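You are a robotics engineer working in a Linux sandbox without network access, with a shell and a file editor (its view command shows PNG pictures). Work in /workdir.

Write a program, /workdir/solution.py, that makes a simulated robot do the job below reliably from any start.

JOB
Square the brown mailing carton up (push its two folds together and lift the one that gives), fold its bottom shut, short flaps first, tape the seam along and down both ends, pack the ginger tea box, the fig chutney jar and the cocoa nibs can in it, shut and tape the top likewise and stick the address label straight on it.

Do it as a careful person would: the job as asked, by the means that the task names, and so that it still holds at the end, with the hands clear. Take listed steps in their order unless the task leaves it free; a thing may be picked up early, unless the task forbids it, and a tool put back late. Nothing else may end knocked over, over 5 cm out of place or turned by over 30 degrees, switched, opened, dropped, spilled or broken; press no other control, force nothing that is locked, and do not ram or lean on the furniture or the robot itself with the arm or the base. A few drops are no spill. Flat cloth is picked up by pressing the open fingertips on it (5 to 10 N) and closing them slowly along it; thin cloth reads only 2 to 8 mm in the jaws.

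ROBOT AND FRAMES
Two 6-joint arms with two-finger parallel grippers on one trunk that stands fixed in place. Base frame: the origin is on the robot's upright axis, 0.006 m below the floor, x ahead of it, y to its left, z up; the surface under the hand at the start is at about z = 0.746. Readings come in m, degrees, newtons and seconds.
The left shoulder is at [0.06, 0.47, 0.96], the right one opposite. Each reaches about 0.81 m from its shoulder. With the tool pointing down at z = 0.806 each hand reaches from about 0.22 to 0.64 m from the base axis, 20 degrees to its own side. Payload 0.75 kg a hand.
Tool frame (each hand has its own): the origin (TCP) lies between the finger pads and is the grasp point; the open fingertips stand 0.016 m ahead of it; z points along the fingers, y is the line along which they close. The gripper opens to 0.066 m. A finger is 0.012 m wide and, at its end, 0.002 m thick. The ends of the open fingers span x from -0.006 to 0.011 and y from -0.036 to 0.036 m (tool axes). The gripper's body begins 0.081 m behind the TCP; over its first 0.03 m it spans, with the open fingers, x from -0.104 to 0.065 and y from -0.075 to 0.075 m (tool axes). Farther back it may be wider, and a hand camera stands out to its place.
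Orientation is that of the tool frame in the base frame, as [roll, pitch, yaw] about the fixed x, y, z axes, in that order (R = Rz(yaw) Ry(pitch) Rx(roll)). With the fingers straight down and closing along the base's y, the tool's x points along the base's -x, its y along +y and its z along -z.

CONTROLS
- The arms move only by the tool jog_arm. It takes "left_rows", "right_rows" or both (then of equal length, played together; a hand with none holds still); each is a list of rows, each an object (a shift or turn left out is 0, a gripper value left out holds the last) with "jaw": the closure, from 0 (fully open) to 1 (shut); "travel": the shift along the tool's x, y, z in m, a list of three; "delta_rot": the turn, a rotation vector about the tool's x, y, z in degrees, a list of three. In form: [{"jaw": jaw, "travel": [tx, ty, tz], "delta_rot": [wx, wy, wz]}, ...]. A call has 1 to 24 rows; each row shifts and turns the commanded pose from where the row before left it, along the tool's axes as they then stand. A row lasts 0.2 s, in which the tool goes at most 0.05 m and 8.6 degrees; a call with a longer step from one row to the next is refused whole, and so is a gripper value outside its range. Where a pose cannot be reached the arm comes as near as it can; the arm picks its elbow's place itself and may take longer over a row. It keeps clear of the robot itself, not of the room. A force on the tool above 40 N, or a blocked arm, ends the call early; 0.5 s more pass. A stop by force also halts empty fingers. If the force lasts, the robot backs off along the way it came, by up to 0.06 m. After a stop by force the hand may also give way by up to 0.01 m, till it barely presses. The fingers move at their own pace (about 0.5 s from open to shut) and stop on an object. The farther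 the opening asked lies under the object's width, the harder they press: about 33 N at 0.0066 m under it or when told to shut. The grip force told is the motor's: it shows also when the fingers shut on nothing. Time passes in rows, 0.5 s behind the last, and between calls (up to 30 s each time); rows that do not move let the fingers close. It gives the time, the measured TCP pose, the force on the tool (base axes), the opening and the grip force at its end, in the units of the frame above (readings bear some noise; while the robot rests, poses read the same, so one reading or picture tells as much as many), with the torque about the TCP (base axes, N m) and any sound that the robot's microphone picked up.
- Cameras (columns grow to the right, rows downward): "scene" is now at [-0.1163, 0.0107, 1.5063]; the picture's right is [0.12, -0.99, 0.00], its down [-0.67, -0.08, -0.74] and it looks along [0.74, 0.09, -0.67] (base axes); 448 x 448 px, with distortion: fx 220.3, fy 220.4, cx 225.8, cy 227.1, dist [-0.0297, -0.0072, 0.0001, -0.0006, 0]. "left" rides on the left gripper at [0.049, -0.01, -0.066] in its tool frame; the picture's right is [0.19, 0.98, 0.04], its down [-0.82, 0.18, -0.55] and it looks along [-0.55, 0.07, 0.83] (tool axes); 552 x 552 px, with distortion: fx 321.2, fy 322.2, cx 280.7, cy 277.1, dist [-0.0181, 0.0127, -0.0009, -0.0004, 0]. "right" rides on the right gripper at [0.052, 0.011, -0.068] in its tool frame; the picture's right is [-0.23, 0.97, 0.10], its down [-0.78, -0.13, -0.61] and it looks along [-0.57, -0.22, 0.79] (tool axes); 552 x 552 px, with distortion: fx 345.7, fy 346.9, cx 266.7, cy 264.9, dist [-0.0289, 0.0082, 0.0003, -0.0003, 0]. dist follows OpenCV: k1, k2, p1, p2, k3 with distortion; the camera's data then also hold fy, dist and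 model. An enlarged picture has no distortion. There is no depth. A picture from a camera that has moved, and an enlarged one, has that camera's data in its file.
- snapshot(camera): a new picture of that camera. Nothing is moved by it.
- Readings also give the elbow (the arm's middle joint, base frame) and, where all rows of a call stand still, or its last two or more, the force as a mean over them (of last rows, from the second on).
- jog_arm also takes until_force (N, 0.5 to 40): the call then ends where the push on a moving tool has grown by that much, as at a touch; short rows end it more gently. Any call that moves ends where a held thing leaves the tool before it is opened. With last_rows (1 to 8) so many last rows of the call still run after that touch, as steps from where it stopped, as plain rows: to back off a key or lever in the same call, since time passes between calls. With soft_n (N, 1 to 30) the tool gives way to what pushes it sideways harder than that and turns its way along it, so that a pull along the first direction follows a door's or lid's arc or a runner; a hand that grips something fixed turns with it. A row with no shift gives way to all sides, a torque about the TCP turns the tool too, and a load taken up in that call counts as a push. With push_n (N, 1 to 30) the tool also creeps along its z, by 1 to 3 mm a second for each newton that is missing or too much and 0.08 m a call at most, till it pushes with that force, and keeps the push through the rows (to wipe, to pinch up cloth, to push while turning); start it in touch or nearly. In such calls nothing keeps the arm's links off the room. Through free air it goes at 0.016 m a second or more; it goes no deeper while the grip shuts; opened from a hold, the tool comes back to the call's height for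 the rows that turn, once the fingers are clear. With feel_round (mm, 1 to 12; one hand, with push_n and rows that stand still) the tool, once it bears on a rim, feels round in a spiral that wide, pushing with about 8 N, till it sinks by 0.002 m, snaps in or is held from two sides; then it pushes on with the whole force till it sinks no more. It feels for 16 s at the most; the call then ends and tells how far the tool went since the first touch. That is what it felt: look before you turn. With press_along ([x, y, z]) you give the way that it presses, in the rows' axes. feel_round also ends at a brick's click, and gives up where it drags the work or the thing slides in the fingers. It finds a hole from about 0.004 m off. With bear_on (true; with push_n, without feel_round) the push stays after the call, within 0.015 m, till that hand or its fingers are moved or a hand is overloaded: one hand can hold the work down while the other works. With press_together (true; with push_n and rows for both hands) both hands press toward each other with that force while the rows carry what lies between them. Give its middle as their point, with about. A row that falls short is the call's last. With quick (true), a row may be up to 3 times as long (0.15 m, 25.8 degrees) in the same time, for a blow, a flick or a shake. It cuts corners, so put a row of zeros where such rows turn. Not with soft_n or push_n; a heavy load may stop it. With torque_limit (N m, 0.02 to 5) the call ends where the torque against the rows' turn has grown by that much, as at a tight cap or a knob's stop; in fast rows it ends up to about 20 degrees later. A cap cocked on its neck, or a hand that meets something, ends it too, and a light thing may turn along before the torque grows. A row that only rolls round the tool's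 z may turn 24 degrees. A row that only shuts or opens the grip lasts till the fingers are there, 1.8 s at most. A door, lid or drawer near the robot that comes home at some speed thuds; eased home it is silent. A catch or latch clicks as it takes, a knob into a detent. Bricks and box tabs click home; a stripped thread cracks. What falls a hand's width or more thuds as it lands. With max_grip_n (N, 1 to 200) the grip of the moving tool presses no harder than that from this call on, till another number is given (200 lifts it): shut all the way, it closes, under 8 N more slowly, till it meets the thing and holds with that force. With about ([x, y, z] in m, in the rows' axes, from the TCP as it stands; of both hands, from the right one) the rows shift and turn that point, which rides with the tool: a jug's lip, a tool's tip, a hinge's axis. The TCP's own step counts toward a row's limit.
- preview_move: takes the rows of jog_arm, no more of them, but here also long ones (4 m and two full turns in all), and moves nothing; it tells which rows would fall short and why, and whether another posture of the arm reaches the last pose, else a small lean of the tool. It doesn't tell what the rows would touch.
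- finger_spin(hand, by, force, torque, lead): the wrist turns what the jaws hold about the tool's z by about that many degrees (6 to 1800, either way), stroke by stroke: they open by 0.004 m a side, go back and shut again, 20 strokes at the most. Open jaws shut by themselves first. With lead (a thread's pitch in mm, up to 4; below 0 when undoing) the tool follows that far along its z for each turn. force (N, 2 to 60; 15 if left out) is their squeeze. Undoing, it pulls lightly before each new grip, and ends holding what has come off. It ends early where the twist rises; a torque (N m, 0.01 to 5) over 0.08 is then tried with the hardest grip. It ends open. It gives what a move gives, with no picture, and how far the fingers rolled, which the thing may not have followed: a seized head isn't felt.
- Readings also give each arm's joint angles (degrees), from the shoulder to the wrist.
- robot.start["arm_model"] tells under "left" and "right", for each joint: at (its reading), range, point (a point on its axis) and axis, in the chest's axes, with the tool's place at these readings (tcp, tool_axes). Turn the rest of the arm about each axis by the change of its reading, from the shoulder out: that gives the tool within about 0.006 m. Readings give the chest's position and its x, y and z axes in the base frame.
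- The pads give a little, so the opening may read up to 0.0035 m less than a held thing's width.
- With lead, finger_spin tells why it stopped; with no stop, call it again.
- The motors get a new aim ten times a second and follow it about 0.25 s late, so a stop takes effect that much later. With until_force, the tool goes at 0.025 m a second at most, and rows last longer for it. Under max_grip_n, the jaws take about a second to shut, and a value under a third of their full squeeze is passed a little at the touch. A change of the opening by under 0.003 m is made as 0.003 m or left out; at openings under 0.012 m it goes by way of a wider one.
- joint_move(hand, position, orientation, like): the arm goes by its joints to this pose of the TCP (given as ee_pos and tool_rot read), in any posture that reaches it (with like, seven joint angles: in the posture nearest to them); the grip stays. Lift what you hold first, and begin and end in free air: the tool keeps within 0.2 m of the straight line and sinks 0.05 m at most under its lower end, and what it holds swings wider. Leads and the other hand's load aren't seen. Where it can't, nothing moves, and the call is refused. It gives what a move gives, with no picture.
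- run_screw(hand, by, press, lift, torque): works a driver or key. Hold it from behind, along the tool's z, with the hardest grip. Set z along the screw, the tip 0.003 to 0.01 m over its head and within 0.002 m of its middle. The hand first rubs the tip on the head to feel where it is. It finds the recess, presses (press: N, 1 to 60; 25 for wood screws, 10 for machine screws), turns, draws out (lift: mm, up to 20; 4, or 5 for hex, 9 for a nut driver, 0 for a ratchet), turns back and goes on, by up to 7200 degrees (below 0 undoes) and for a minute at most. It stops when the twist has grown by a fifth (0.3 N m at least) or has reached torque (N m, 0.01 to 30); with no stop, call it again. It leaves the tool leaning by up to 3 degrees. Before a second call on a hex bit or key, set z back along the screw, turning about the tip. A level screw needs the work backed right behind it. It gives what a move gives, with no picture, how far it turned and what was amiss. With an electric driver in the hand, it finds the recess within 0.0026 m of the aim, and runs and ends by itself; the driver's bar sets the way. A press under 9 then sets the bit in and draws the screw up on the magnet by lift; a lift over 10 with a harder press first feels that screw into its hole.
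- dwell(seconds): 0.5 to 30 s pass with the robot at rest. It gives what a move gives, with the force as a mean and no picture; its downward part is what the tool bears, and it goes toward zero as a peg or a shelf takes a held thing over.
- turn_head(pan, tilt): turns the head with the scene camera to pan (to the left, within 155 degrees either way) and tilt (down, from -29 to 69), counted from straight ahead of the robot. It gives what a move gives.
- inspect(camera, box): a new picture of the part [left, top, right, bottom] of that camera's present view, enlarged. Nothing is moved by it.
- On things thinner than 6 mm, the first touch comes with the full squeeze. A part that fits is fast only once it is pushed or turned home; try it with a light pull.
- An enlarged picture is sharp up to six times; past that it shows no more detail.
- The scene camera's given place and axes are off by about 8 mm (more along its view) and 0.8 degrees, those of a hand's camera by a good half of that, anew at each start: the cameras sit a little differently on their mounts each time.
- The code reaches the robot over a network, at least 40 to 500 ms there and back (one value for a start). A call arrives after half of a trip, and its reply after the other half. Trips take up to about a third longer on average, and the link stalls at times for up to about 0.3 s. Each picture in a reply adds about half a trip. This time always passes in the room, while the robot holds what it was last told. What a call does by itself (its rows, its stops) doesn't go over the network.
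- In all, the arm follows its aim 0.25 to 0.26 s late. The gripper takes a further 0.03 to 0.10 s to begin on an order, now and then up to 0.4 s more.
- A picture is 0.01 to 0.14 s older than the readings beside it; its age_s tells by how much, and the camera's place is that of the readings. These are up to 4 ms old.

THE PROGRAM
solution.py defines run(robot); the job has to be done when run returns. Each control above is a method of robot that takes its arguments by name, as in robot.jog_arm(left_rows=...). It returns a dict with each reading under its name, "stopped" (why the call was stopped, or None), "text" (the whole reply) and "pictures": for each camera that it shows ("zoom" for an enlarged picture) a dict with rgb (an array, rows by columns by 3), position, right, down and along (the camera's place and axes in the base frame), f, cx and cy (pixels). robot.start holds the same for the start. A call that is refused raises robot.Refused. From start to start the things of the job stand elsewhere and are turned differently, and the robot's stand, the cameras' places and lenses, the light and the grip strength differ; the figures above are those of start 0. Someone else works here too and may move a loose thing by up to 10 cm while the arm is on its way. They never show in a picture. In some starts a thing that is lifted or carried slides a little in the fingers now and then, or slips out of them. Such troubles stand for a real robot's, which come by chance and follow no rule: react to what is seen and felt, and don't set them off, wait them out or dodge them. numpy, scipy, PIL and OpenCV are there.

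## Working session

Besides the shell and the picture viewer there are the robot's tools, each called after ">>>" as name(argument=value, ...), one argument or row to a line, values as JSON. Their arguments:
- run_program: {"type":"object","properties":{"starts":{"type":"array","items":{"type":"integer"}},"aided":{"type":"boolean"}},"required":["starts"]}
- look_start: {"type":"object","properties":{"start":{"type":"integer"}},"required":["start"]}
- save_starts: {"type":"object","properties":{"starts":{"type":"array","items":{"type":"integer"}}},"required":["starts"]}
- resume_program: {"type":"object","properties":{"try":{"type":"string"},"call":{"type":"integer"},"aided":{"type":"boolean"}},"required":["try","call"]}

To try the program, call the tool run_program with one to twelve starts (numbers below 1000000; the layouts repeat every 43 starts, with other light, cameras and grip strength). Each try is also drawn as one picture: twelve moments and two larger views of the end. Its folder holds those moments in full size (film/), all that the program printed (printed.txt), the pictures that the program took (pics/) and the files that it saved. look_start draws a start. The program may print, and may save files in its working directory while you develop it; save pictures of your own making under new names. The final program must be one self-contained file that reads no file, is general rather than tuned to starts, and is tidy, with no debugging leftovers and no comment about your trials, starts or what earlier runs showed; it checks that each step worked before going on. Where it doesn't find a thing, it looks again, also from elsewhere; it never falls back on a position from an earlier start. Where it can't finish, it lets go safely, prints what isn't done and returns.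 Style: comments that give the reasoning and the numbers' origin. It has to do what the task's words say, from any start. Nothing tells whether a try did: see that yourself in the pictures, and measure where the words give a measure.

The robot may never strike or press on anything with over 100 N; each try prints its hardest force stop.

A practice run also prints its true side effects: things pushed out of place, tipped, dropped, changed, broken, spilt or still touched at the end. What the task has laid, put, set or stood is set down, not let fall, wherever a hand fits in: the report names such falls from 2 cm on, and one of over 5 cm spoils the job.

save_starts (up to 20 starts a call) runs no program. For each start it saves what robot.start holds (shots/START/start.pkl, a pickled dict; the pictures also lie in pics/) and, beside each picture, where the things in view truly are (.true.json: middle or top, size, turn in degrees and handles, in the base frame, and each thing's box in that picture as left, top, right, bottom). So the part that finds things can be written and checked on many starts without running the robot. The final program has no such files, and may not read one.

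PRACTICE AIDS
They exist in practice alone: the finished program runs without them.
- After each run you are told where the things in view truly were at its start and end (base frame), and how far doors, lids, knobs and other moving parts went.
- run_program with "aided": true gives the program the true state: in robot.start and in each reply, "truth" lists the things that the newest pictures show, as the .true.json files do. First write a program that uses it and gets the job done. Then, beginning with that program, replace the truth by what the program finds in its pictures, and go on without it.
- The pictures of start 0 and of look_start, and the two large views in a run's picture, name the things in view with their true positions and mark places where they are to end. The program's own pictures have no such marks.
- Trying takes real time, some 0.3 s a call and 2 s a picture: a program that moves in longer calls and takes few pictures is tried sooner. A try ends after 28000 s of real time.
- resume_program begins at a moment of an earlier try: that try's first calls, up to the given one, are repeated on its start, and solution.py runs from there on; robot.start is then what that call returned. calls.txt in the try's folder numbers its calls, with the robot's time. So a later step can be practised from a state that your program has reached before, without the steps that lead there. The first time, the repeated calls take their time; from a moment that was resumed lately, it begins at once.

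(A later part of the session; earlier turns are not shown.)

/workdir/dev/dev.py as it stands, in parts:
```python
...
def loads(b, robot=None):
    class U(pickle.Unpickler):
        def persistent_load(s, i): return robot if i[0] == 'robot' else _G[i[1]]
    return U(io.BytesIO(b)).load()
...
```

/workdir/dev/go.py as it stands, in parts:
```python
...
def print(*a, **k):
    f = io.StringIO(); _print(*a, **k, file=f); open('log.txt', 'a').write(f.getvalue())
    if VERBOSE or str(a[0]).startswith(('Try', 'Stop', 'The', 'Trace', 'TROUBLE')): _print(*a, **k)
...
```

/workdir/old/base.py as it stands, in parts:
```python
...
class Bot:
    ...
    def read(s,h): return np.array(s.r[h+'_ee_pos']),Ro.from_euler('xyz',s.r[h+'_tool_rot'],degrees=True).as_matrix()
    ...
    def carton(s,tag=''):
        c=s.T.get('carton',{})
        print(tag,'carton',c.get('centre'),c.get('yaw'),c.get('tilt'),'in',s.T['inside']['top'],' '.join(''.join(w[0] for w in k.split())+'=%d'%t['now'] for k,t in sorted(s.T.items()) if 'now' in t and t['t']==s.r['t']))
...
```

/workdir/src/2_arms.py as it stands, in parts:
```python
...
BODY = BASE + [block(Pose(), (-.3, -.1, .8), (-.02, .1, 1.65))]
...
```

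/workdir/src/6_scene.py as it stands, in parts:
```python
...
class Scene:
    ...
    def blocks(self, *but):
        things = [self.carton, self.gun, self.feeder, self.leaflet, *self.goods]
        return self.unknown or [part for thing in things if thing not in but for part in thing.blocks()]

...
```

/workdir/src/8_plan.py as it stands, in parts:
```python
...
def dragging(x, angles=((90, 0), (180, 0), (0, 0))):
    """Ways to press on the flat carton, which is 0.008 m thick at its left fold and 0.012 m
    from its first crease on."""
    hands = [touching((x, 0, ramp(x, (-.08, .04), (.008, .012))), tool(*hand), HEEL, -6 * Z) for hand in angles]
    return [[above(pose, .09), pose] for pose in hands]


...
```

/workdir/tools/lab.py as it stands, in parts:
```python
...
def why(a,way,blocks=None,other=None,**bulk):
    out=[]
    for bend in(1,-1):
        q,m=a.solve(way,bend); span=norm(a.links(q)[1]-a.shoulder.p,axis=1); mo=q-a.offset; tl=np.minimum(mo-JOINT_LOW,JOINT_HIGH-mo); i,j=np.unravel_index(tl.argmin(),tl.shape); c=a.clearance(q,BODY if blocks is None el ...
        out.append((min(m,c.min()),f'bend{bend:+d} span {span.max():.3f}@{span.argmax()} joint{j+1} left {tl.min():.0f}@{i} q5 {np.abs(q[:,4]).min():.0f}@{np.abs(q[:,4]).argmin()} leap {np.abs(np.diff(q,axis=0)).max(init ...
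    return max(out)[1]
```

```bash
cd /workdir && cat src/4_things.py && sed -n 1,144p src/1_geometry.py
```

```text
# -------------------------------------------------------------------------------- the things

# The carton. Its frame lies on the table under its middle, with x along the long walls, from
# the left hand to the right one, and y away from the robot. While it is flat or lies open on
# its side, that is the middle of the long wall that it rests on.
LENGTH, WIDTH, WALL, FLAP, CARD = .2208, .1503, .101, .075, .0035
END, SIDE, TUBE = LENGTH / 2, WIDTH / 2, WALL / 2 + FLAP
FLAT = 2        # the angle at which its short walls lie while it is flat
# Its rim, the height of the upper short flaps' creases, when it stands on its open top flaps
# and when it stands on its shut bottom. The long flaps' creases lie one thickness higher.
BOTTOM_UP, UPRIGHT = TUBE + WALL / 2 - CARD, WALL - CARD
# The tape gun, lying on its side: x from the handle to the nose, z up from the tape's middle.
GUN_HALF = .029
ROLL, ROLL_RADIUS = vec(.04, .0095, 0), .053
ROLLER, ROLLER_RADIUS = vec(.1415, -.0505, 0), .012
HANDLE = vec(-.042, -.017, -.006)       # where it is gripped, close behind the roll
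IN_JAWS = Pose(HANDLE, turn('x', -90))  # z from jaw to jaw: it can only slide in x, y and yaw
# The label lies on the feeder's top and juts out at its -y side.
FEEDER_TOP, LABEL_WIDTH, LABEL_LENGTH, LABEL_EDGE = .075, .076, .114, -.083
TABLE_HALF = .6


def face(*corners, colour=None):
    return colour, [*corners, corners[0]]


def line(*corners):
    return None, corners


def rectangle(x0, x1, y0, y1, z):
    return [(x0, y0, z), (x1, y0, z), (x1, y1, z), (x0, y1, z)]


def circle(x, y, z, radius, angles=range(0, 360, 20)):
    return [(x + radius * cos(angle), y + radius * sin(angle), z) for angle in angles]


def walls(x0, x1, y0, y1, z0, z1):
    low, high = rectangle(x0, x1, y0, y1, z0), rectangle(x0, x1, y0, y1, z1)
    return [face(low[k - 1], low[k], high[k], high[k - 1]) for k in range(4)]


def cuboid(x0, x1, y0, y1, z0, z1, colour=None):
    return [face(*rectangle(x0, x1, y0, y1, z1), colour=colour), *walls(x0, x1, y0, y1, z0, z1)]


def flat_carton(skew=FLAT):
    """The upper layer: a short wall at the angle `skew` and a long one, with slots between their flaps."""
    crease, top, short = WIDTH * cos(skew) - END, .0078 + WIDTH * sin(skew), TUBE - CARD
    fold = crease + LENGTH
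    return [line(*[(x, y * side, z) for x, y, z in corners]) for side in (1, -1) for corners in (
        [(-END, 0, .007), (-END, WALL / 2, .007), (CARD - END, WALL / 2, .008), (CARD - END, short, .008),
         (crease - CARD, short, top), (crease - CARD, WALL / 2, top)],
        [(crease + CARD, WALL / 2, top), (crease + CARD, TUBE, top), (fold - CARD, TUBE, top),
         (fold - CARD, WALL / 2, top), (fold, WALL / 2, top), (fold, 0, top)])]


def lying_carton(skew, near):
    """On a long wall, with the short walls raised to the angle `skew`; its near end is at y = near."""
    shift, top = WIDTH * cos(skew), WIDTH * sin(skew) + CARD
    left, right = shift - END, shift + END
    return [line((left, near, top), (-END, near, 0), (END, near, 0), (right, near, top)),
            face(*rectangle(left, right, near, TUBE, top)),
            face((-END, near, 0), (left, near, top), (left, TUBE, top), (-END, TUBE, 0))]


def skewed(lines, skew):
    return [line(*[(x + y * cos(skew), y, z) for x, y, z in corners]) for _, corners in lines]


def standing_carton(rim, skew, **folds):
    """`folds` tells by how much each of the upper flaps in view is folded in."""
    def flap(angle, out, half, height, yaw):
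        tip = out - FLAP * sin(angle), height + FLAP * cos(angle)
        return line(*[(x * cos(yaw) - y * sin(yaw), x * sin(yaw) + y * cos(yaw), z) for y, x, z in (
            (-half, out, height), (-half, *tip), (half, *tip), (half, out, height))])

    short, long = (END, SIDE - CARD, rim), (SIDE, END - CARD, rim + CARD)
    creases = {'left': (*short, 180), 'right': (*short, 0), 'near': (*long, -90), 'far': (*long, 90)}
    return skewed([line((-END, SIDE, rim), (-END, SIDE, 0), (-END, -SIDE, 0), (END, -SIDE, 0), (END, -SIDE, rim)),
                   line((-END, -SIDE, 0), (-END, -SIDE, rim)),
                   *[flap(angle, *creases[name]) for name, angle in folds.items()]], skew)


def taped_carton(rim, skew):
    """With both edges of the tape, along the top and down the end that the scene camera sees."""
    end, side, top = END + CARD / 2, SIDE + CARD / 2, rim + 2 * CARD
    return skewed([line((-end, side, top), (-end, side, 0), (-end, -side, 0), (end, -side, 0), (end, -side, top)),
                   line((-end, -side, 0), *rectangle(-end, end, -side, side, top), (-end, -side, top)),
                   *[line((-end, y, top - .035), (-end, y, top), (end, y, top)) for y in (-.024, .024)]], skew)


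def tape_gun():
    return [face(*circle(*ROLL[:2], .025, ROLL_RADIUS)),
            face(*circle(*ROLL[:2], .025, .037), colour='red'),
            # The small roller tells most about the turn when the handle is hidden: it counts twice.
            *[face(*circle(*ROLLER[:2], GUN_HALF, ROLLER_RADIUS), colour='dark')] * 2,
            *cuboid(-.1535, -.022, -.028, -.006, -.02, .012)]


def held_gun(flex=0):
    """The gun in the frame IN_JAWS; the fingers let it give sideways by the angle `flex`."""
    return [face(*[(x + z * sin(flex), y, z - x * sin(flex)) for x, y, z in IN_JAWS.inverse() @ np.array(corners[1:])],
                 colour=colour) for colour, corners in tape_gun()]


def label():
    return [face(*rectangle(-LABEL_LENGTH / 2, LABEL_LENGTH / 2, -LABEL_WIDTH / 2, LABEL_WIDTH / 2, 0), colour='pale')]


def feeder():
    top = rectangle(-LABEL_WIDTH / 2, LABEL_WIDTH / 2, LABEL_EDGE, LABEL_EDGE + LABEL_LENGTH, FEEDER_TOP)
    return [*cuboid(-.059, .059, -.05, .0565, 0, FEEDER_TOP, 'dark'), *[face(*top, colour='pale')] * 2]


def leaflet():
    return [face((0, .212, 0), (0, -.212, 0), (.151, -.212, .263), (.151, .212, .263), colour='pale')]


def table_sides():
    return [line((-.25, y, 0), (.3, y, 0)) for y in (-TABLE_HALF, TABLE_HALF)]


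def tea_box(length, width, height):
    return cuboid(-length / 2, length / 2, -width / 2, width / 2, 0, height, 'red')


def round_body(radius, height):
    """The sides and the rounded foot of an upright cylinder, seen from its -x side."""
    return line((0, radius, height), *circle(0, 0, .0045, radius, range(90, 271, 20)), (0, -radius, height))


def jar(width, height):
    return [face(*circle(0, 0, height, .42 * width), colour='yellow'), round_body(width / 2, .65 * height)]


def can(width, height):
    return [face(*circle(0, 0, height, width / 2), colour='pale'), round_body(width / 2, height)]


class Thing:
    """Something on the table: its model, the room that it takes (a function of what was seen),
    how far it may be turned (None if it is round), the ranges of its sizes, and how it was last
    seen or is expected."""

    def __init__(self, name, model, room, pose, turned, **sizes):
        self.name, self.model, self.room, self.turned, self.sizes = name, model, room, turned, sizes
        self.seen = SimpleNamespace(pose=pose, **{size: np.mean(span) for size, span in sizes.items()})

    @property
    def pose(self):
        return self.seen.pose

    def blocks(self, pose=None):
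        return [((pose or self.pose) @ middle, half) for middle, half in self.room(self.seen)]


def flat_room(seen):
    return [block(Pose(), (-END, -TUBE, 0), (END + WIDTH, TUBE, .008 + WIDTH * sin(getattr(seen, 'skew', FLAT))))]


def lying_room(seen):
    shift = WIDTH * cos(seen.skew)
    return [block(Pose(), (min(shift, 0) - END, seen.near, 0), (max(shift, 0) + END, TUBE, WIDTH + CARD))]


def standing_room(seen):
    top = seen.rim + 2 * CARD + FLAP * cos(min(seen.near, seen.far))
    return [block(Pose(), (-END, -SIDE, 0), (END, SIDE, top))]


def taped_room(seen):
    return [block(Pose(), (-END, -SIDE, 0), (END, SIDE, seen.rim + 2 * CARD))]


def gun_room(_):
    return [block(Pose(), (-.154, -.03, -.029), (-.01, .03, .013)),
            block(Pose(), (-.014, -.045, -.029), (.094, .063, .029)),
            block(Pose(), (.09, -.063, -.029), (.154, 0, .029))]


def feeder_room(_):
    return [block(Pose(), (-.06, -.052, 0), (.06, .058, FEEDER_TOP)),
            block(Pose(), (-.04, LABEL_EDGE, .07), (.04, 0, FEEDER_TOP))]


def leaflet_room(_):
    return [block(Pose(R=turn('y', 30)), (0, -.212, 0), (.15, .212, .305))]


def goods_room(seen):
    length = getattr(seen, 'length', seen.width)
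    return [block(Pose(), (-length / 2, -seen.width / 2, 0), (length / 2, seen.width / 2, seen.height))]
"""Squares up a flat mailing carton, shuts and tapes its bottom, packs three goods, shuts and
tapes its top and labels it.

Lengths are in m, angles in degrees and forces in N, in the base frame unless said otherwise.
Sizes of the robot come from its description and arm model; sizes of the carton, the tape gun
and the label feeder are those of the articles, measured in calibrated pictures.

From top to bottom: geometry, the arms, pictures, finding things, calibration, the hands' poses
for each step, choosing where to work, and the job.
"""
import contextlib
import copy
import functools
import itertools
from types import SimpleNamespace

import cv2
import numpy as np
from scipy.spatial.transform import Rotation


class Trouble(Exception):
    """A step cannot be done, or did not work."""


class Astray(Trouble):
    """An arm did not take the posture that was meant."""


# ---------------------------------------------------------------------------------- geometry

X, Y, Z = np.eye(3)
ZERO = np.zeros(3)
norm = np.linalg.norm
ramp = np.interp


def vec(*values):
    return np.array(values, float)


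def unit(v):
    return v / (norm(v, axis=-1, keepdims=True) + 1e-12)


def sin(angle):
    return np.sin(np.radians(angle))


def cos(angle):
    return np.cos(np.radians(angle))


def atan2(y, x):
    return np.degrees(np.arctan2(y, x))


def wrapped(angle, period=360):
    return (angle + period / 2) % period - period / 2


def heading(yaw):
    return np.stack([cos(yaw), sin(yaw), 0 * cos(yaw)], -1)


def turn(axis, angle):
    """The rotation about the axis 'x', 'y' or 'z'; an array of angles gives an array of them."""
    k = 'xyz'.index(axis)
    i, j = (k + 1) % 3, (k + 2) % 3
    R = np.zeros(np.shape(angle) + (3, 3))
    R[..., k, k] = 1
    R[..., i, i] = R[..., j, j] = cos(angle)
    R[..., j, i] = sin(angle)
    R[..., i, j] = -R[..., j, i]
    return R


def twist(vector):
    return cv2.Rodrigues(np.radians(vector))[0]


def twist_of(R):
    return Rotation.from_matrix(R).as_rotvec(degrees=True)


def tool(yaw, tilt, spin=0):
    """The tool's axes with the fingers `tilt` off straight down, pointing towards `yaw`.
    Without `spin` the jaws close level and the hand's bulky side (-x) is the upper one."""
    return turn('z', yaw) @ turn('y', 180 - tilt) @ turn('z', spin)


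class Pose:
    """A place `p` with axes `R`; for a hand also the force `push` that it exerts there."""

    def __init__(self, p=ZERO, R=np.eye(3), push=ZERO):
        self.p, self.R, self.push = np.asarray(p, float), R, push

    def __matmul__(self, other):
        """Carries a pose, a list of them or points from this frame into its parent."""
        if isinstance(other, Pose):
            return Pose(self.p + self.R @ other.p, self.R @ other.R, self.R @ other.push)
        if isinstance(other, list):
            return [self @ item for item in other]
        return self.p + other @ self.R.T

    def inverse(self):
        return Pose(-self.R.T @ self.p, self.R.T)

    def shifted(self, by, push=ZERO):
        return Pose(self.p + by, self.R, push)

    def toward(self, other, shares):
        spin = twist_of(self.R.T @ other.R)
        return [Pose(self.p + (other.p - self.p) * s, self.R @ twist(spin * s),
                     self.push + (other.push - self.push) * s) for s in shares]

    @property
    def yaw(self):
        return atan2(self.R[1, 0], self.R[0, 0])


def standing(p, yaw):
    return Pose(p, turn('z', yaw))


def block(frame, low, high):
    """An obstacle between two corners given in `frame`: (pose of its middle, half sizes)."""
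    return frame @ Pose(np.add(low, high) / 2), np.subtract(high, low) / 2


def distance_to(blocks, points):
    """How far each point is from the nearest block; negative inside one."""
    least = np.full(points.shape[:-1], 1.0)
    for pose, half in blocks:
        out = np.abs((points - pose.p) @ pose.R) - half
        outside = np.sqrt((np.maximum(out, 0) ** 2).sum(-1))
        least = np.minimum(least, outside + np.minimum(out.max(-1), 0))
    return least


def lattice(*axes):
    return np.array(list(itertools.product(*axes)), float)
```

```bash
cd /workdir && cat > /tmp/t.py <<'E'
exec(open('tools/lab.py').read())
for st in ('92','55'):
    sc=loads(open(f'/tmp/scene{st}.pkl','rb').read(),None); r=sc.rig.right; here=sc.carton.pose
    print(st,here.p,here.yaw)
    for x in (.17,.12,.075):
      for ang in ((90,0),(180,0),(0,0),(-90,0),(-90,15),(0,20),(180,20),(90,-15)):
        w=here@dragging(x,(ang,))[0]
        print(x,ang,why(r,w,BODY+sc.blocks(sc.carton),width=0))
E
OMP_NUM_THREADS=1 python3 /tmp/t.py; ls -la src/ /workdir/*.py; ls /workdir
```

```text
92 [ 0.3769 -0.2681  0.74  ] -116.12062479562856
0.17 (90, 0) bend+1 span 0.274@0 joint3 left 18@1 q5 26@1 leap 21 clear 0.060@1
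0.17 (180, 0) bend+1 span 0.272@0 joint3 left 18@1 q5 25@1 leap 21 clear 0.049@1
0.17 (0, 0) bend+1 span 0.262@0 joint3 left 16@1 q5 24@1 leap 22 clear 0.043@1
0.17 (-90, 0) bend+1 span 0.260@0 joint3 left 15@1 q5 24@1 leap 22 clear 0.025@1
0.17 (-90, 15) bend+1 span 0.302@0 joint6 left 17@1 q5 41@1 leap 19 clear 0.062@1
0.17 (0, 20) bend+1 span 0.305@0 joint6 left 21@1 q5 44@1 leap 18 clear 0.058@1
0.17 (180, 20) bend-1 span 0.233@0 joint3 left 10@1 q5 21@1 leap 35 clear 0.033@1
0.17 (90, -15) bend+1 span 0.315@0 joint3 left 28@1 q5 42@1 leap 18 clear 0.085@1
0.12 (90, 0) bend+1 span 0.304@0 joint3 left 25@1 q5 29@1 leap 19 clear 0.082@1
0.12 (180, 0) bend+1 span 0.304@0 joint3 left 25@1 q5 29@1 leap 19 clear 0.071@1
0.12 (0, 0) bend+1 span 0.292@0 joint3 left 22@1 q5 28@1 leap 20 clear 0.065@1
0.12 (-90, 0) bend+1 span 0.292@0 joint3 left 22@1 q5 28@1 leap 20 clear 0.039@1
0.12 (-90, 15) bend+1 span 0.330@0 joint6 left 24@1 q5 44@1 leap 17 clear 0.078@1
0.12 (0, 20) bend+1 span 0.342@0 joint6 left 19@1 q5 49@1 leap 16 clear 0.073@0
0.12 (180, 20) bend-1 span 0.255@0 joint3 left 15@1 q5 19@1 leap 34 clear 0.055@1
0.12 (90, -15) bend+1 span 0.342@0 joint3 left 34@1 q5 45@1 leap 16 clear 0.084@1
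0.075 (90, 0) bend+1 span 0.335@0 joint3 left 32@1 q5 33@1 leap 17 clear 0.085@1
0.075 (180, 0) bend+1 span 0.337@0 joint3 left 33@1 q5 33@1 leap 17 clear 0.084@1
0.075 (0, 0) bend+1 span 0.323@0 joint3 left 30@1 q5 31@1 leap 18 clear 0.084@1
0.075 (-90, 0) bend+1 span 0.324@0 joint3 left 30@1 q5 31@1 leap 18 clear 0.054@1
0.075 (-90, 15) bend+1 span 0.359@0 joint6 left 29@1 q5 46@1 leap 16 clear 0.082@1
0.075 (0, 20) bend+1 span 0.378@0 joint6 left 17@1 q5 54@1 leap 15 clear 0.065@0
0.075 (180, 20) bend-1 span 0.281@0 joint3 left 21@1 q5 18@1 leap 30 clear 0.074@1
0.075 (90, -15) bend+1 span 0.370@0 joint3 left 41@1 q5 47@1 leap 15 clear 0.081@1
55 [ 0.3688 -0.3163  0.7337] -116.66139393776055
0.17 (90, 0) bend+1 span 0.256@0 joint3 left 15@1 q5 22@1 leap 22 clear 0.050@1
0.17 (180, 0) bend+1 span 0.252@0 joint3 left 14@1 q5 22@1 leap 23 clear 0.039@1
0.17 (0, 0) bend+1 span 0.244@0 joint3 left 12@1 q5 21@1 leap 23 clear 0.033@1
0.17 (-90, 0) bend+1 span 0.241@0 joint3 left 11@1 q5 20@1 leap 24 clear 0.015@1
0.17 (-90, 15) bend+1 span 0.287@0 joint6 left 14@1 q5 39@1 leap 20 clear 0.051@1
0.17 (0, 20) bend+1 span 0.279@0 joint6 left 19@1 q5 39@1 leap 19 clear 0.048@1
0.17 (180, 20) bend-1 span 0.224@0 joint3 left 9@1 q5 23@1 leap 34 clear 0.023@1
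0.17 (90, -15) bend+1 span 0.301@0 joint3 left 26@1 q5 40@1 leap 18 clear 0.075@1
0.12 (90, 0) bend+1 span 0.280@0 joint3 left 20@1 q5 25@1 leap 20 clear 0.073@1
0.12 (180, 0) bend+1 span 0.278@0 joint3 left 20@1 q5 25@1 leap 21 clear 0.061@1
0.12 (0, 0) bend+1 span 0.268@0 joint3 left 18@1 q5 23@1 leap 21 clear 0.055@1
0.12 (-90, 0) bend+1 span 0.266@0 joint3 left 17@1 q5 23@1 leap 21 clear 0.028@1
0.12 (-90, 15) bend+1 span 0.309@0 joint6 left 21@1 q5 41@1 leap 18 clear 0.067@1
0.12 (0, 20) bend+1 span 0.312@0 joint6 left 17@1 q5 44@1 leap 17 clear 0.070@1
0.12 (180, 20) bend-1 span 0.238@0 joint3 left 12@1 q5 21@1 leap 36 clear 0.045@1
0.12 (90, -15) bend+1 span 0.322@0 joint3 left 30@1 q5 42@1 leap 17 clear 0.088@1
0.075 (90, 0) bend+1 span 0.307@0 joint3 left 26@1 q5 28@1 leap 19 clear 0.090@1
0.075 (180, 0) bend+1 span 0.307@0 joint3 left 26@1 q5 28@1 leap 19 clear 0.081@1
0.075 (0, 0) bend+1 span 0.295@0 joint3 left 24@1 q5 27@1 leap 19 clear 0.075@1
0.075 (-90, 0) bend+1 span 0.295@0 joint3 left 24@1 q5 27@1 leap 19 clear 0.044@1
0.075 (-90, 15) bend+1 span 0.334@0 joint6 left 27@1 q5 43@1 leap 17 clear 0.083@0
0.075 (0, 20) bend+1 span 0.346@0 joint6 left 16@1 q5 48@1 leap 16 clear 0.075@0
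0.075 (180, 20) bend-1 span 0.259@0 joint3 left 16@1 q5 19@1 leap 35 clear 0.065@1
0.075 (90, -15) bend+1 span 0.346@0 joint3 left 36@1 q5 44@1 leap 16 clear 0.086@1
-rw-r--r-- 1 agent agent 119000 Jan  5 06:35 /workdir/solution.py

src/:
total 136
drwxr-xr-x  2 agent agent  4096 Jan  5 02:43 .
drwxr-xr-x 12 agent agent  4096 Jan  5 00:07 ..
-rw-r--r--  1 agent agent  4142 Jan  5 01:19 1_geometry.py
-rw-r--r--  1 agent agent 17832 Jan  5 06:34 2_arms.py
-rw-r--r--  1 agent agent  9801 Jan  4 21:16 3_pictures.py
-rw-r--r--  1 agent agent  8566 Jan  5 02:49 4_things.py
-rw-r--r--  1 agent agent  6764 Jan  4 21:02 5_calibration.py
-rw-r--r--  1 agent agent  9720 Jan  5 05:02 6_scene.py
-rw-r--r--  1 agent agent 14805 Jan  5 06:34 7_ways.py
-rw-r--r--  1 agent agent  9117 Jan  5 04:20 8_plan.py
-rw-r--r--  1 agent agent 25548 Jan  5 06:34 9_job.py
__pycache__
dev
old
pics
runs
shots
solution.py
src
start0
study
tools
```

```bash
cd /workdir && grep -v "^ *[0-9]* look \(can\|jar\|tea\|tape\|feed\|leaf\)" runs/099_start86/log.txt | cut -c1-190 | tail -32; echo; grep -A40 "== 1" runs/099_start92/log.txt | grep -v "^ *[0-9]* look \(can\|jar\|tea\|tape\|feed\|leaf\)" | cut -c1-170 | tail -22
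```

```text
        true tilt 0 yaw -110.0 mid [ 0.456 -0.184  0.752] bbf=0 btf=0 bw=178 fbf=0 ftf=0 lbf=0 ltf=0 lw=2 rbf=-0
  279 look flat_carton q0.88 (0.482 -0.112 -110) moved [0 0] 
        true tilt 0 yaw -110.0 mid [ 0.456 -0.184  0.752] bbf=0 btf=0 bw=178 fbf=0 ftf=0 lbf=0 ltf=0 lw=2 rbf=-0
  spot (0.482 -0.112 -76) 0.013 [] 0s
  282 look flat_carton q0.89 (0.482 -0.112 -110) moved [0 0] 
        true tilt 0 yaw -110.0 mid [ 0.456 -0.184  0.752] bbf=0 btf=0 bw=178 fbf=0 ftf=0 lbf=0 ltf=0 lw=2 rbf=-0
  285 look flat_carton q0.18 (0.494 -0.093 -84) moved [13 18] 
        true tilt 0 yaw -110.0 mid [ 0.456 -0.184  0.752] bbf=0 btf=0 bw=178 fbf=0 ftf=0 lbf=0 ltf=0 lw=2 rbf=-0
  286 look flat_carton q0.88 (0.482 -0.111 -110) moved [1 1] 
        true tilt 0 yaw -110.0 mid [ 0.456 -0.184  0.752] bbf=0 btf=0 bw=178 fbf=0 ftf=0 lbf=0 ltf=0 lw=2 rbf=-0
  287 look flat_carton q0.89 (0.482 -0.111 -110) moved [0 0] 
        true tilt 0 yaw -110.0 mid [ 0.456 -0.184  0.752] bbf=0 btf=0 bw=178 fbf=0 ftf=0 lbf=0 ltf=0 lw=2 rbf=-0
  spot (0.482 -0.111 -76) 0.013 [] 0s
  290 look flat_carton q0.89 (0.482 -0.111 -110) moved [0 0] 
        true tilt 0 yaw -110.0 mid [ 0.456 -0.184  0.752] bbf=0 btf=0 bw=178 fbf=0 ftf=0 lbf=0 ltf=0 lw=2 rbf=-0
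  293 look flat_carton q0.18 (0.495 -0.087 -84) moved [13 24] 
        true tilt 0 yaw -110.0 mid [ 0.458 -0.182  0.752] bbf=0 btf=0 bw=178 fbf=0 ftf=0 lbf=0 ltf=0 lw=2 rbf=-0
  294 look flat_carton q0.88 (0.483 -0.110 -110) moved [1 1] 
        true tilt 0 yaw -110.0 mid [ 0.458 -0.182  0.752] bbf=0 btf=0 bw=178 fbf=0 ftf=0 lbf=0 ltf=0 lw=2 rbf=-0
  295 look flat_carton q0.89 (0.482 -0.110 -110) moved [-1  0] 
        true tilt 0 yaw -110.0 mid [ 0.458 -0.182  0.752] bbf=0 btf=0 bw=178 fbf=0 ftf=0 lbf=0 ltf=0 lw=2 rbf=-0
  spot (0.482 -0.110 -76) 0.013 [] 0s
  298 look flat_carton q0.89 (0.483 -0.110 -110) moved [0 0] 
        true tilt 0 yaw -110.0 mid [ 0.458 -0.182  0.752] bbf=0 btf=0 bw=178 fbf=0 ftf=0 lbf=0 ltf=0 lw=2 rbf=-0
  301 look flat_carton q0.17 (0.492 -0.087 -84) moved [10 23] 
        true tilt 0 yaw -110.0 mid [ 0.458 -0.182  0.752] bbf=0 btf=0 bw=178 fbf=0 ftf=0 lbf=0 ltf=0 lw=2 rbf=-0
  302 look flat_carton q0.87 (0.484 -0.109 -110) moved [2 1] 
        true tilt 0 yaw -110.0 mid [ 0.458 -0.182  0.752] bbf=0 btf=0 bw=178 fbf=0 ftf=0 lbf=0 ltf=0 lw=2 rbf=-0
  303 look flat_carton q0.89 (0.484 -0.109 -110) moved [0 0] 
        true tilt 0 yaw -110.0 mid [ 0.458 -0.182  0.752] bbf=0 btf=0 bw=178 fbf=0 ftf=0 lbf=0 ltf=0 lw=2 rbf=-0
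TROUBLE n=303 square_up make_room: the carton does not come to where it can be opened
Stopped in 1 square the carton up

  97 grip right off [ 0 -1 -1] width 43.3
  106 enter left 0.010 #8 [-62.  46.  52. -16.  94.  38.] ['pick', 'hover']
  113 grip left off [ 1  0 -1] width 44.1
  124 look flat_carton q0.87 (0.376 -0.268 -116) moved [-1  0] 
        true tilt 0 yaw -117.0 mid [ 0.34  -0.336  0.748] bbf=0 btf=0 bw=178 fbf=0 ftf=0 lbf=0 ltf=0 lw=2
  127 look flat_carton q0.65 (0.323 -0.235 -98) moved [-9  2] 
        true tilt 0 yaw -100.0 mid [ 0.31  -0.308  0.748] bbf=0 btf=0 bw=178 fbf=0 ftf=0 lbf=0 ltf=0 lw=2
  128 look flat_carton q0.85 (0.326 -0.234 -100) moved [-6  4] 
        true tilt 0 yaw -100.0 mid [ 0.31  -0.308  0.748] bbf=0 btf=0 bw=178 fbf=0 ftf=0 lbf=0 ltf=0 lw=2
  129 look flat_carton q0.85 (0.327 -0.234 -100) moved [1 0] 
        true tilt 0 yaw -100.0 mid [ 0.31  -0.308  0.748] bbf=0 btf=0 bw=178 fbf=0 ftf=0 lbf=0 ltf=0 lw=2
  spot (0.327 -0.234 -90) 0.013 [] 0s
  129 enter left 0.012 #1 [-63.  54.  49. -14.  44.  24.] ['drag', 'enter_carton']
   TXT 130 left hand out of reach, approached as far as the arm can: row 23 (row 23: the arm would meet the other arm; short by 0.01 m and 1.0 degrees)
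   TXT 132 left hand out of reach, approached as far as the arm can: row 1 (row 1: the arm would meet the other arm; short by 0.009 m and 1.0 degrees)
   TXT 134 left hand out of reach, approached as far as the arm can: row 1 (row 1: the arm would meet the other arm; short by 0.01 m and 1.0 degrees)
TROUBLE n=135 square_up make_room drag enter_carton enter travel travel travel travel _logged_play play: an arm could not follow its way
Trying again, as an arm could not follow its way.
  spot (0.327 -0.234 -90) 0.013 [] 0s
  141 enter left 0.012 #1 [-63.  54.  49. -14.  44.  24.] ['drag', 'enter_carton']
  145 look flat_carton q0.83 (0.326 -0.233 -100) moved [-1  0] 
        true tilt 0 yaw -100.0 mid [ 0.31  -0.308  0.748] bbf=0 btf=0 bw=178 fbf=0 ftf=0 lbf=0 ltf=0 lw=2
```

```bash
cd /workdir && grep -A60 "== 1" runs/099_start86/log.txt | grep -v "^ *[0-9]* look \(can\|jar\|tea\|tape\|feed\|leaf\)\|true tilt" | cut -c1-170 | head -32; for s in 86 92 93 96 98 99 100 101 102 103; do grep -m1 -A1 "^== 1" -B9 runs/099_start$s/log.txt | grep "look flat" | tail -1 | cut -c1-90; done
```

```text
== 1 square the carton up n=65 t=151
  spot (0.395 -0.200 -72) 0.004 ['tap'] 2s
  spot (0.392 -0.100 -104) 0.013 ['gin', 'fig'] 2s
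  68 grip right off [-2  0  1] width 21.8
  75 gauge: roller moved [ 1  0 -8] lean 39 | grip 30.7 true h[ 3  3 -3] slope 107 side -14 roller [315   3 183] wall [-33   1]
  86 grip left off [-2  3 -1] width 46.4
  99 grip left off [ 0  1 -2] width 65.9
TROUBLE n=101 square_up make_room clear bring pick grip: the jaws did not close on the fig chutney jar
Trying again, as the jaws did not close on the fig chutney jar.
  spot (0.482 -0.115 -76) 0.013 ['fig'] 1s
  112 enter left 0.011 #1 [-32.  23.  87. -10.  54.  32.] ['pick', 'hover']
  115 grip left off [-1  1 -1] width 43.2
  126 look flat_carton q0.89 (0.482 -0.115 -112) moved [0 0] 
  129 look flat_carton q0.16 (0.491 -0.092 -84) moved [ 9 23] 
  130 look flat_carton q0.88 (0.484 -0.114 -112) moved [2 1] 
  131 look flat_carton q0.89 (0.483 -0.114 -112) moved [-1  0] 
  spot (0.483 -0.114 -76) 0.013 [] 0s
  134 look flat_carton q0.89 (0.483 -0.114 -112) moved [0 0] 
  137 look flat_carton q0.16 (0.491 -0.091 -84) moved [ 8 23] 
  138 look flat_carton q0.88 (0.484 -0.114 -112) moved [1 0] 
  139 look flat_carton q0.88 (0.484 -0.114 -112) moved [0 0] 
  spot (0.484 -0.114 -76) 0.013 [] 0s
  142 look flat_carton q0.88 (0.484 -0.113 -112) moved [0 0] 
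  145 look flat_carton q0.16 (0.502 -0.103 -81) moved [18 11] 
  146 look flat_carton q0.87 (0.484 -0.113 -112) moved [0 1] 
  147 look flat_carton q0.89 (0.484 -0.113 -112) moved [0 0] 
  spot (0.484 -0.113 -76) 0.013 [] 0s
  150 look flat_carton q0.89 (0.484 -0.113 -112) moved [0 0] 
  153 look flat_carton q0.16 (0.491 -0.090 -84) moved [ 7 22] 
  154 look flat_carton q0.89 (0.486 -0.111 -112) moved [2 2] 
  155 look flat_carton q0.88 (0.485 -0.111 -112) moved [0 0] 
  spot (0.485 -0.111 -76) 0.013 [] 0s
  58 look flat_carton q0.89 (0.482 -0.115 -112) moved [-1  0] 
  58 look flat_carton q0.88 (0.377 -0.268 -116) moved [1 0] 
  58 look flat_carton q0.89 (0.355 -0.227 -99) moved [0 0] 
  58 look flat_carton q0.90 (0.460 -0.214 -102) moved [0 0] 
  58 look flat_carton q0.85 (0.368 -0.315 -117) moved [ 0 -1] 
  58 look flat_carton q0.90 (0.468 -0.225 -104) moved [0 0] 
  58 look flat_carton q0.91 (0.477 -0.147 -69) moved [0 0] 
  58 look flat_carton q0.89 (0.376 -0.233 -98) moved [0 0] 
  58 look flat_carton q0.88 (0.442 -0.133 -101) moved [0 0] 
  58 look flat_carton q0.88 (0.411 -0.110 -89) moved [-1  0] 
```

```bash
cd /workdir && cat dev/dev.py | cut -c1-260 && cat tools/ed.py && sed -n 95,167p src/3_pictures.py
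```

```text
# ======================================================================== development only
import pickle, time, io, base64, sys, types
np.set_printoptions(precision=4, suppress=True, linewidth=170)
_G = globals()
class _P(pickle.Pickler):
    def persistent_id(s, o):
        if isinstance(o, Spy): return ('robot',)
        if isinstance(o, (type, types.FunctionType)) and _G.get(o.__name__) is o and o.__module__ == Pose.__module__: return ('g', o.__name__)
def dumps(o):
    f = io.BytesIO(); _P(f, 4).dump(o); return f.getvalue()
def loads(b, robot=None):
    class U(pickle.Unpickler):
        def persistent_load(s, i): return robot if i[0] == 'robot' else _G[i[1]]
    return U(io.BytesIO(b)).load()
class Spy:
    """counts calls, keeps the truth"""
    def __init__(s, robot, n=0):
        s._r, s.n, s.start, s.Refused, s.T, s.t, s.last = robot, n, robot.start, robot.Refused, {}, 0, robot.start
        s.see(robot.start)
    def see(s, r):
        s.t = r.get('t', s.t)
        if 'left_ee_pos' in r: s.last = r
        for t in r.get('truth') or []: s.T[t['name'].replace('brown mailing ', '').replace('carton ', '')] = dict(t, n=s.n)
        for l in r['text'].split('\n'):
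            if 'reach' in l or l and not l.startswith(('left', 'right', 'chest', 'head', 't:', 'taken', 'stops so')) and 'times; it has' not in l: print('   TXT', s.n, l[:160])
        return r
    def __getattr__(s, k):
        if k.startswith('__'): raise AttributeError(k)
        def f(**kw):
            s.n += 1
            return s.see(getattr(s._r, k)(**kw))
        return f
LOG = []; Arm.give = 0
_play = Rig.play
def _logged_play(s, paths, *a, **k):
    try: return _play(s, paths, *a, **k)
    finally:
        for arm in paths: LOG.append((s.robot.n, arm.side, arm.motors, arm.read, arm.slide, arm.push, arm.q - arm.offset, arm.weight, s.robot.last.get(arm.side + '_force')))
Rig.play = _logged_play
def drawn(o, view):
    im = view.rgb.copy(); m = view.hidden > 0; im[m] = im[m] * .75 + np.uint8([0, 0, 50]); px = view.project(o.corners(o.best, view.camera.p)[1])[0]
    for _, closed, a, b in o.lines:
        p = px[a:b + 1]; d = np.diff(p, axis=0)
        if not closed or (p[:-1, 1] * d[:, 0] - p[:-1, 0] * d[:, 1]).sum() > 0: cv2.polylines(im, [np.int32(np.clip(p, -2000, 2000) * 16)], False, (0, 255, 0), 1, cv2.LINE_AA, 4)
    return im
def truth_of(T, name):
    """true (place, yaw, sizes) of a thing as the models count them"""
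    if name == 'carton':
        y = T['inside']['yaw']; return T['back wall']['centre'] - heading(y) * .1503, y, None
    if name == 'tape gun': t = T['red tape gun']; return t['centre'], t['yaw'], None
    if name == 'label feeder': t = T['address label']; return t['centre'] + .026 * heading(t['yaw'] + 90), t['yaw'], None
    if name == 'leaflet': t = T['leaflet']; return t['centre'] - heading(t['yaw'] + 90) * .092, t['yaw'] + 90, None
    t = T[name]; return t['centre'], t['yaw'], t['size']
SHOTS = []
def shot(job, name, centre, half=.16, models=()):
    """a scene zoom with models [(pose, lines)] drawn on it"""
    v = job.scene.zoom(centre + half * .7 * lattice(*[(-1, 1)] * 3)); im = v.rgb.copy()
    for pose, lines in models:
        for _, l in lines: cv2.polylines(im, [np.int32(np.clip(v.project(pose @ np.array(l, float)), -2000, 2000) * 16)], False, (0, 255, 0), 1, cv2.LINE_AA, 4)
    cv2.imwrite('s%03d_%s.jpg' % (job.rig.robot.n, name), im[..., ::-1])
    SHOTS.append((job.rig.robot.n, name, v, job.left.pose, job.right.pose, dict(job.rig.robot.T))); open('shots.pkl', 'wb').write(dumps(SHOTS)); return v
def hshot(job, arm, name, target, directions, dist=.22, half=.09):
    """a hand camera's enlarged picture of a point, from one of the (yaw, tilt) directions"""
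    ways = [[Pose(target - dist * (tool(y, t + 33) @ Z) - tool(y, t) @ vec(.05, 0, -.067), tool(y, t))] for y, t in directions] + [[Pose(target - dist * (tool(y, t + 33) @ Z) - tool(y, t + 66, 180) @ vec(.05, 0, -.067), tool(y, t + 66, 180))] for y, t in direc
    if directions: job.enter(arm, ways)
    v = job.scene.hand_view(arm); c = v.project(target) * 520 / len(v.rgb) + 16; h = min(250, max(46, half * v.scale(target))); c = np.clip(c, h, 552 - h)
    im = job.rig.call('inspect', camera=arm.side, box=np.int32([*c - h, *c + h]).tolist())['pictures']['zoom']['rgb']; cv2.imwrite('s%03d_%s.jpg' % (job.rig.robot.n, name), im[..., ::-1])
def ck(job, k, name='x'): open('ck%02d%s_%d.pkl' % (k, name, job.rig.robot.n), 'wb').write(dumps((job, job.rig.robot.n, job.rig.robot.T, k)))
def mm(v): return np.round(1000 * np.asarray(v)).astype(int)
def gun_truth(job):
    T = job.rig.robot.T; F = job.scene.carton.pose; G = job.right.pose @ job.grasp.inverse(); t = T['red tape gun']
    c = G.inverse() @ vec(*t['centre']); h = G.inverse() @ vec(*t['handles'][0]) - vec(-.094, -.018, 0); r = c + (c - h) * 1.5 * vec(0, 1, 1)
    d = F.R.T @ G.R @ (vec(.094, 0, 0) + c - h)
    return 'h%s slope %.0f side %.0f roller %s wall %s' % (mm(h), atan2(-d[2], d[0]), atan2(d[1], .094), mm(F.inverse() @ (G @ (ROLLER + r))), mm(F.inverse() @ vec(*T['left wall']['centre']))[:2])
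def watch(job, rows=8):
    """splits the moves and tells how the carton truly lies after each part"""
    call = Rig.call; F = job.scene.carton.pose; R = job.rig.robot
    def c(s, control, **k):
        if control != 'jog_arm': return call(s, control, **k)
        keys = [n for n in k if n.endswith('_rows')]
        for i in range(0, len(k[keys[0]]), rows):
            r = call(s, control, **{**k, **{n: k[n][i:i + rows] for n in keys}})
            if r['stopped']: break
            cv2.imwrite('w%03d.jpg' % (R.n + 1), job.scene.zoom(F @ lattice((-.16, .16), (-.1, .1), (.03, .25))).rgb[..., ::-1]); T = R.T
            mid = (vec(*T['carton']['centre']) + T['back wall']['centre']) / 2 if T['back wall']['n'] == R.n else vec(*T['carton']['centre']) + heading(T['carton']['yaw'] + 90) * .0765
            print(R.n, *['%s%s' % (a.side[0], mm(F.inverse() @ (a.pose @ a.point))) for a in job.rig.arms if a.side + '_rows' in keys], 'box', mm(F.inverse() @ mid)[:2], round(T['carton']['yaw'] - F.yaw), T['carton']['tilt'],
                  ' '.join('%s=%.0f' % (''.join(w[0] for w in n.split()), t['now']) for n, t in sorted(T.items()) if 'now' in t and t['n'] == R.n and abs(t['now']) > 3 and n not in ('back wall', 'right wall')), ''.join(l[6:] for l in r['text'].splitlines() if 
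        return r
    Rig.call = c
"""sub(old, new): replace once in whichever src/dev file holds it"""
import glob
def sub(old,new):
    hits=[f for f in glob.glob('/workdir/src/*.py')+['/workdir/dev/go.py','/workdir/dev/dev.py'] if old in open(f).read()]
    assert len(hits)==1 and open(hits[0]).read().count(old)==1,(hits,old)
    s=open(hits[0]).read(); open(hits[0],'w').write(s.replace(old,new))
def cut(start,end,new):
    """replace from `start` up to (not including) `end`"""
    hits=[f for f in glob.glob('/workdir/src/*.py')+['/workdir/dev/go.py'] if start in open(f).read()]
    assert len(hits)==1 and open(hits[0]).read().count(start)==1,(hits,start)
    s=open(hits[0]).read(); a=s.index(start); b=s.index(end,a+len(start)) if end else len(s); open(hits[0],'w').write(s[:a]+new+s[b:])
        self.sides = np.repeat(np.arange(len(counts)), counts)
        self.shares = np.concatenate([(np.arange(n) + .5) / n for n in counts if n])[:, None]

    def values(self, guesses):
        """Guesses run from -1 to 1 over each range."""
        return dict(zip(self.names, (self.middle + self.half * guesses).T))

    def corners(self, guesses, eye):
        sizes = self.values(guesses)
        away = (self.frame.p - eye) @ self.frame.R
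        x, y, yaw = (np.reshape(sizes.pop(name, unset), (-1, 1))
                     for name, unset in (('x', 0), ('y', 0), ('yaw', atan2(away[1], away[0]))))
        lines = self.model(**sizes)
        local = np.empty((3, len(guesses), sum(len(line) for _, line in lines)))
        for k, corner in enumerate(corner for _, line in lines for corner in line):
            local[0, :, k], local[1, :, k], local[2, :, k] = corner
        u, v, w = local
        return lines, self.frame @ np.dstack([x + u * cos(yaw) - v * sin(yaw),
                                              y + u * sin(yaw) + v * cos(yaw), w])

    def score(self, view, guesses, slack, unseen):
        """For each guess, the share of its outline that lies within about `slack` of an edge,
        less for wrong colours. Hidden parts count as poor, with the weight `unseen`."""
        pixels = view.project(self.corners(guesses, view.camera.p)[1])
        steps = np.diff(pixels, axis=1)
        weight, colours = np.ones(steps.shape[:2]), []
        for colour, closed, first, last in self.lines:
            points, runs = pixels[:, first:last], steps[:, first:last]
            if closed:
                area = (points[..., 1] * runs[..., 0] - points[..., 0] * runs[..., 1]).sum(1)
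                weight[area < 0, first:last] = 0
            if colour:
                inside = .75 * points + .25 * points.mean(1, keepdims=True)
                colours.append(view.likeness(colour, inside[:, ::1 + (last - first) // 8]).mean(1))
        direction = np.rint(atan2(steps[..., 1], steps[..., 0]) * DIRECTIONS / 180).astype(int) % DIRECTIONS
        at = view.index(pixels[:, self.sides] + steps[:, self.sides] * self.shares)
        off = view.edges[(direction[:, self.sides], *at)] / np.float32(max(1.5, slack * view.scale(self.frame.p)))
        near, hidden = 1 / (1 + off ** 2), view.hidden[at]
        weight = weight[:, self.sides] * np.where(hidden, unseen, 1) + 1e-9
        share = (np.where(hidden, .3, (near[..., 0] + near[..., 1]) / 2) * weight).sum(1) / weight.sum(1)
        return share - .4 * (1 - np.mean(colours or [1], 0))

    def fit(self, views):
        """Strews guesses over the ranges, then lets the best of them climb while the slack
        shrinks. Gives the pose, the sizes and the quality (0 to 1) of the winner."""
        def scores(guesses, slack, unseen=.5):
            return np.mean([self.score(view, guesses, slack, unseen) for view in views], 0)

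        n = len(self.names)
        seen = np.hstack([view.project(self.corners(np.eye(n + 1, n) / 100, view.camera.p)[1])
                          / view.scale(self.frame.p) for view in views])
        moves = 100 * (seen[:-1] - seen[-1]).reshape(n, -1)

        def strides(slack):
            """Changes of a guess that move the outline by about the slack."""
            return np.linalg.cholesky(np.linalg.inv(moves @ moves.T / seen.shape[1] / slack ** 2 + np.eye(n)))

        slack = max(.006, norm(self.extent[0].std(0)) / 8)
        count = int(np.clip(np.prod(1.5 / np.diag(strides(slack))), 1000, 40000))
        guesses = self.dice.uniform(-1, 1, (count, n))
        marks = np.concatenate([scores(guesses[k:k + 1000], slack) for k in range(0, count, 1000)])
        for slack, keep in zip(np.geomspace(slack, .0004, 30), np.geomspace(80, 4, 30).astype(int)):
            shape = (keep, 10 + 500 // keep, n)
            jumps = .6 * self.dice.standard_t(2, shape) * self.dice.integers(0, 2, shape)
            jumps[:, 0] = 0
            tries = np.clip(guesses[np.argsort(-marks)[:keep], None] + jumps @ strides(slack).T, -1, 1)
            marks = scores(tries.reshape(-1, n), slack).reshape(shape[:2])
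            guesses, marks = tries[np.arange(keep), marks.argmax(1)], marks.max(1)
        self.best = guesses[[marks.argmax()]]
        sizes = self.values(self.best[0])
        x, y, yaw = (sizes.pop(name, 0) for name in ('x', 'y', 'yaw'))
        return SimpleNamespace(pose=self.frame @ standing((x, y, 0), yaw), **sizes,
                               quality=scores(self.best, .0025, unseen=.15)[0])
```

```bash
cd /workdir && grep -h "look feeder" runs/099_*/log.txt | cut -c1-70 | awk '{print $4}' | tr '\n' ' '; echo; grep -A14 "^== 3" runs/099_start99/log.txt | cut -c1-200; tail -22 runs/099_start103/log.txt | cut -c1-170
```

```text
q0.89 q0.87 q0.84 q0.84 q0.38 q0.38 q0.39 q0.38 q0.36 q0.39 q0.42 q0.38 q0.33 q0.25 q0.40 q0.24 q0.38 q0.37 q0.39 q0.38 q0.38 q0.39 q0.42 q0.38 q0.33 q0.25 q0.40 q0.27 q0.38 q0.37 q0.39 q0.38 q0.38 q0.39 q0.44 q0.39 q0.33 q0.28 q0.39 q0.25 q0.91 q0.90 q0.82 q0.90 q0.88 q0.83 q0.83 q0.84 q0.85 q0.84 q0.83 
== 3 fold the bottom shut n=148 t=404
  149 look standing_carton q0.85 (0.343 -0.217 -77) moved [0 0] skew=94 near=0.306 far=-6.07
        true tilt 90 yaw -77.0 mid [ 0.349 -0.214  0.873] bbf=0 btf=0 bw=88 fbf=0 lbf=1 ltf=-0 lw=92 rbf=0 rtf=0 rw=92
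  160 enter left 0.011 #1 [-52.  45.  42. -31.  43. -51.] ['<genexpr>', 'enter_carton']
  170 look standing_carton q0.41 (0.336 -0.234 -85) moved [ -8 -18] skew=99.3 near=-3.54 far=-4.24
        true tilt 90 yaw -49.0 mid [ 0.448 -0.218  0.873] bbf=-2 btf=1 bw=112 fbf=-0 ftf=1 lbf=3 ltf=-1 lw=68 rbf=10 rw=68
  171 look standing_carton q0.75 (0.449 -0.219 -50) moved [105  -2] skew=72.1 near=1.52 far=2.72
        true tilt 90 yaw -49.0 mid [ 0.448 -0.218  0.873] bbf=-2 btf=1 bw=112 fbf=-0 ftf=1 lbf=3 ltf=-1 lw=68 rbf=10 rw=68
  172 look standing_carton q0.76 (0.446 -0.218 -50) moved [-2  1] skew=72.1 near=-1.41 far=4.97
        true tilt 90 yaw -49.0 mid [ 0.448 -0.218  0.873] bbf=-2 btf=1 bw=112 fbf=-0 ftf=1 lbf=3 ltf=-1 lw=68 rbf=10 rw=68
TROUBLE n=172 fold: the carton has slid away from under the fingers
Trying again, as the carton has slid away from under the fingers.
  179 look standing_carton q0.77 (0.446 -0.218 -50) moved [0 0] skew=72.2 near=-1.13 far=4.74
        true tilt 90 yaw -49.0 mid [ 0.448 -0.218  0.873] fbf=-0
  180 enter right -0.027 #0 [ -1.  73.  11.  79. 132. -93.] ['settle', 'roll']
  187 look tape_gun(hand) q0.86 (0.528 -0.583 -9) moved [-2 -2]  err [-6  0] 1 
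  188 look taped_carton q0.81 (0.361 -0.194 -69) moved [-4  2] skew=89.5
        true tilt 90 yaw -68.0 mid [ 0.364 -0.196  0.869] bbf=90 btf=0 bw=90 fbf=90 ftf=2 lbf=90 ltf=-0 lw=90 rbf=90 rw=90
== 5 lay the carton down n=188 t=579
  198 look lying_carton q0.73 (0.341 -0.208 -71) moved [0 0] skew=89.5
        true tilt 0 yaw -72.0 mid [ 0.342 -0.209  0.821] bbf=90 btf=0 bw=90 fbf=90 ftf=1 lbf=90 ltf=-0 lw=90 rbf=90 rtf=0 rw=90
== 6 set it upright n=198 t=610
  198 enter left 0.004 #0 [-58.  33. 112.  26. -50. -60.] ['set_upright', 'roll']
  206 look standing_carton q0.81 (0.360 -0.200 -73) moved [-5  0] skew=91.8 left=-0.738 right=-2.15 near=0.181 far=-6.47
        true tilt 90 yaw -72.0 mid [ 0.366 -0.202  0.795] bbf=90 btf=0 bw=90 fbf=90 ftf=1 lbf=90 ltf=-0 lw=90 rbf=90 rtf=0 rw=90
== 7 pack the ginger tea box n=206 t=629
  210 look can(hand) q0.87 (0.283 0.217 -90) moved [-11  -5] width=0.0502 height=0.0839 err [-4  3] 0 [0.05, 0.05, 0.078]
  211 grip left off [-2  0  2] width 49.5
  219 look can(hand) q0.91 (0.232 -0.000 -171) moved [-8  0] width=0.052 height=0.0754 err [-3  1] -0 [0.05, 0.05, 0.078]
TROUBLE n=219 pack bring bring: no hand can take the ginger tea box
Trying again, as no hand can take the ginger tea box.
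TROUBLE n=226 pack bring: no hand can take the ginger tea box
Trying again, as no hand can take the ginger tea box.
TROUBLE n=232 pack bring: no hand can take the ginger tea box
Trying again, as no hand can take the ginger tea box.
TROUBLE n=238 pack bring: no hand can take the ginger tea box
Stopped in 7 pack the ginger tea box
```

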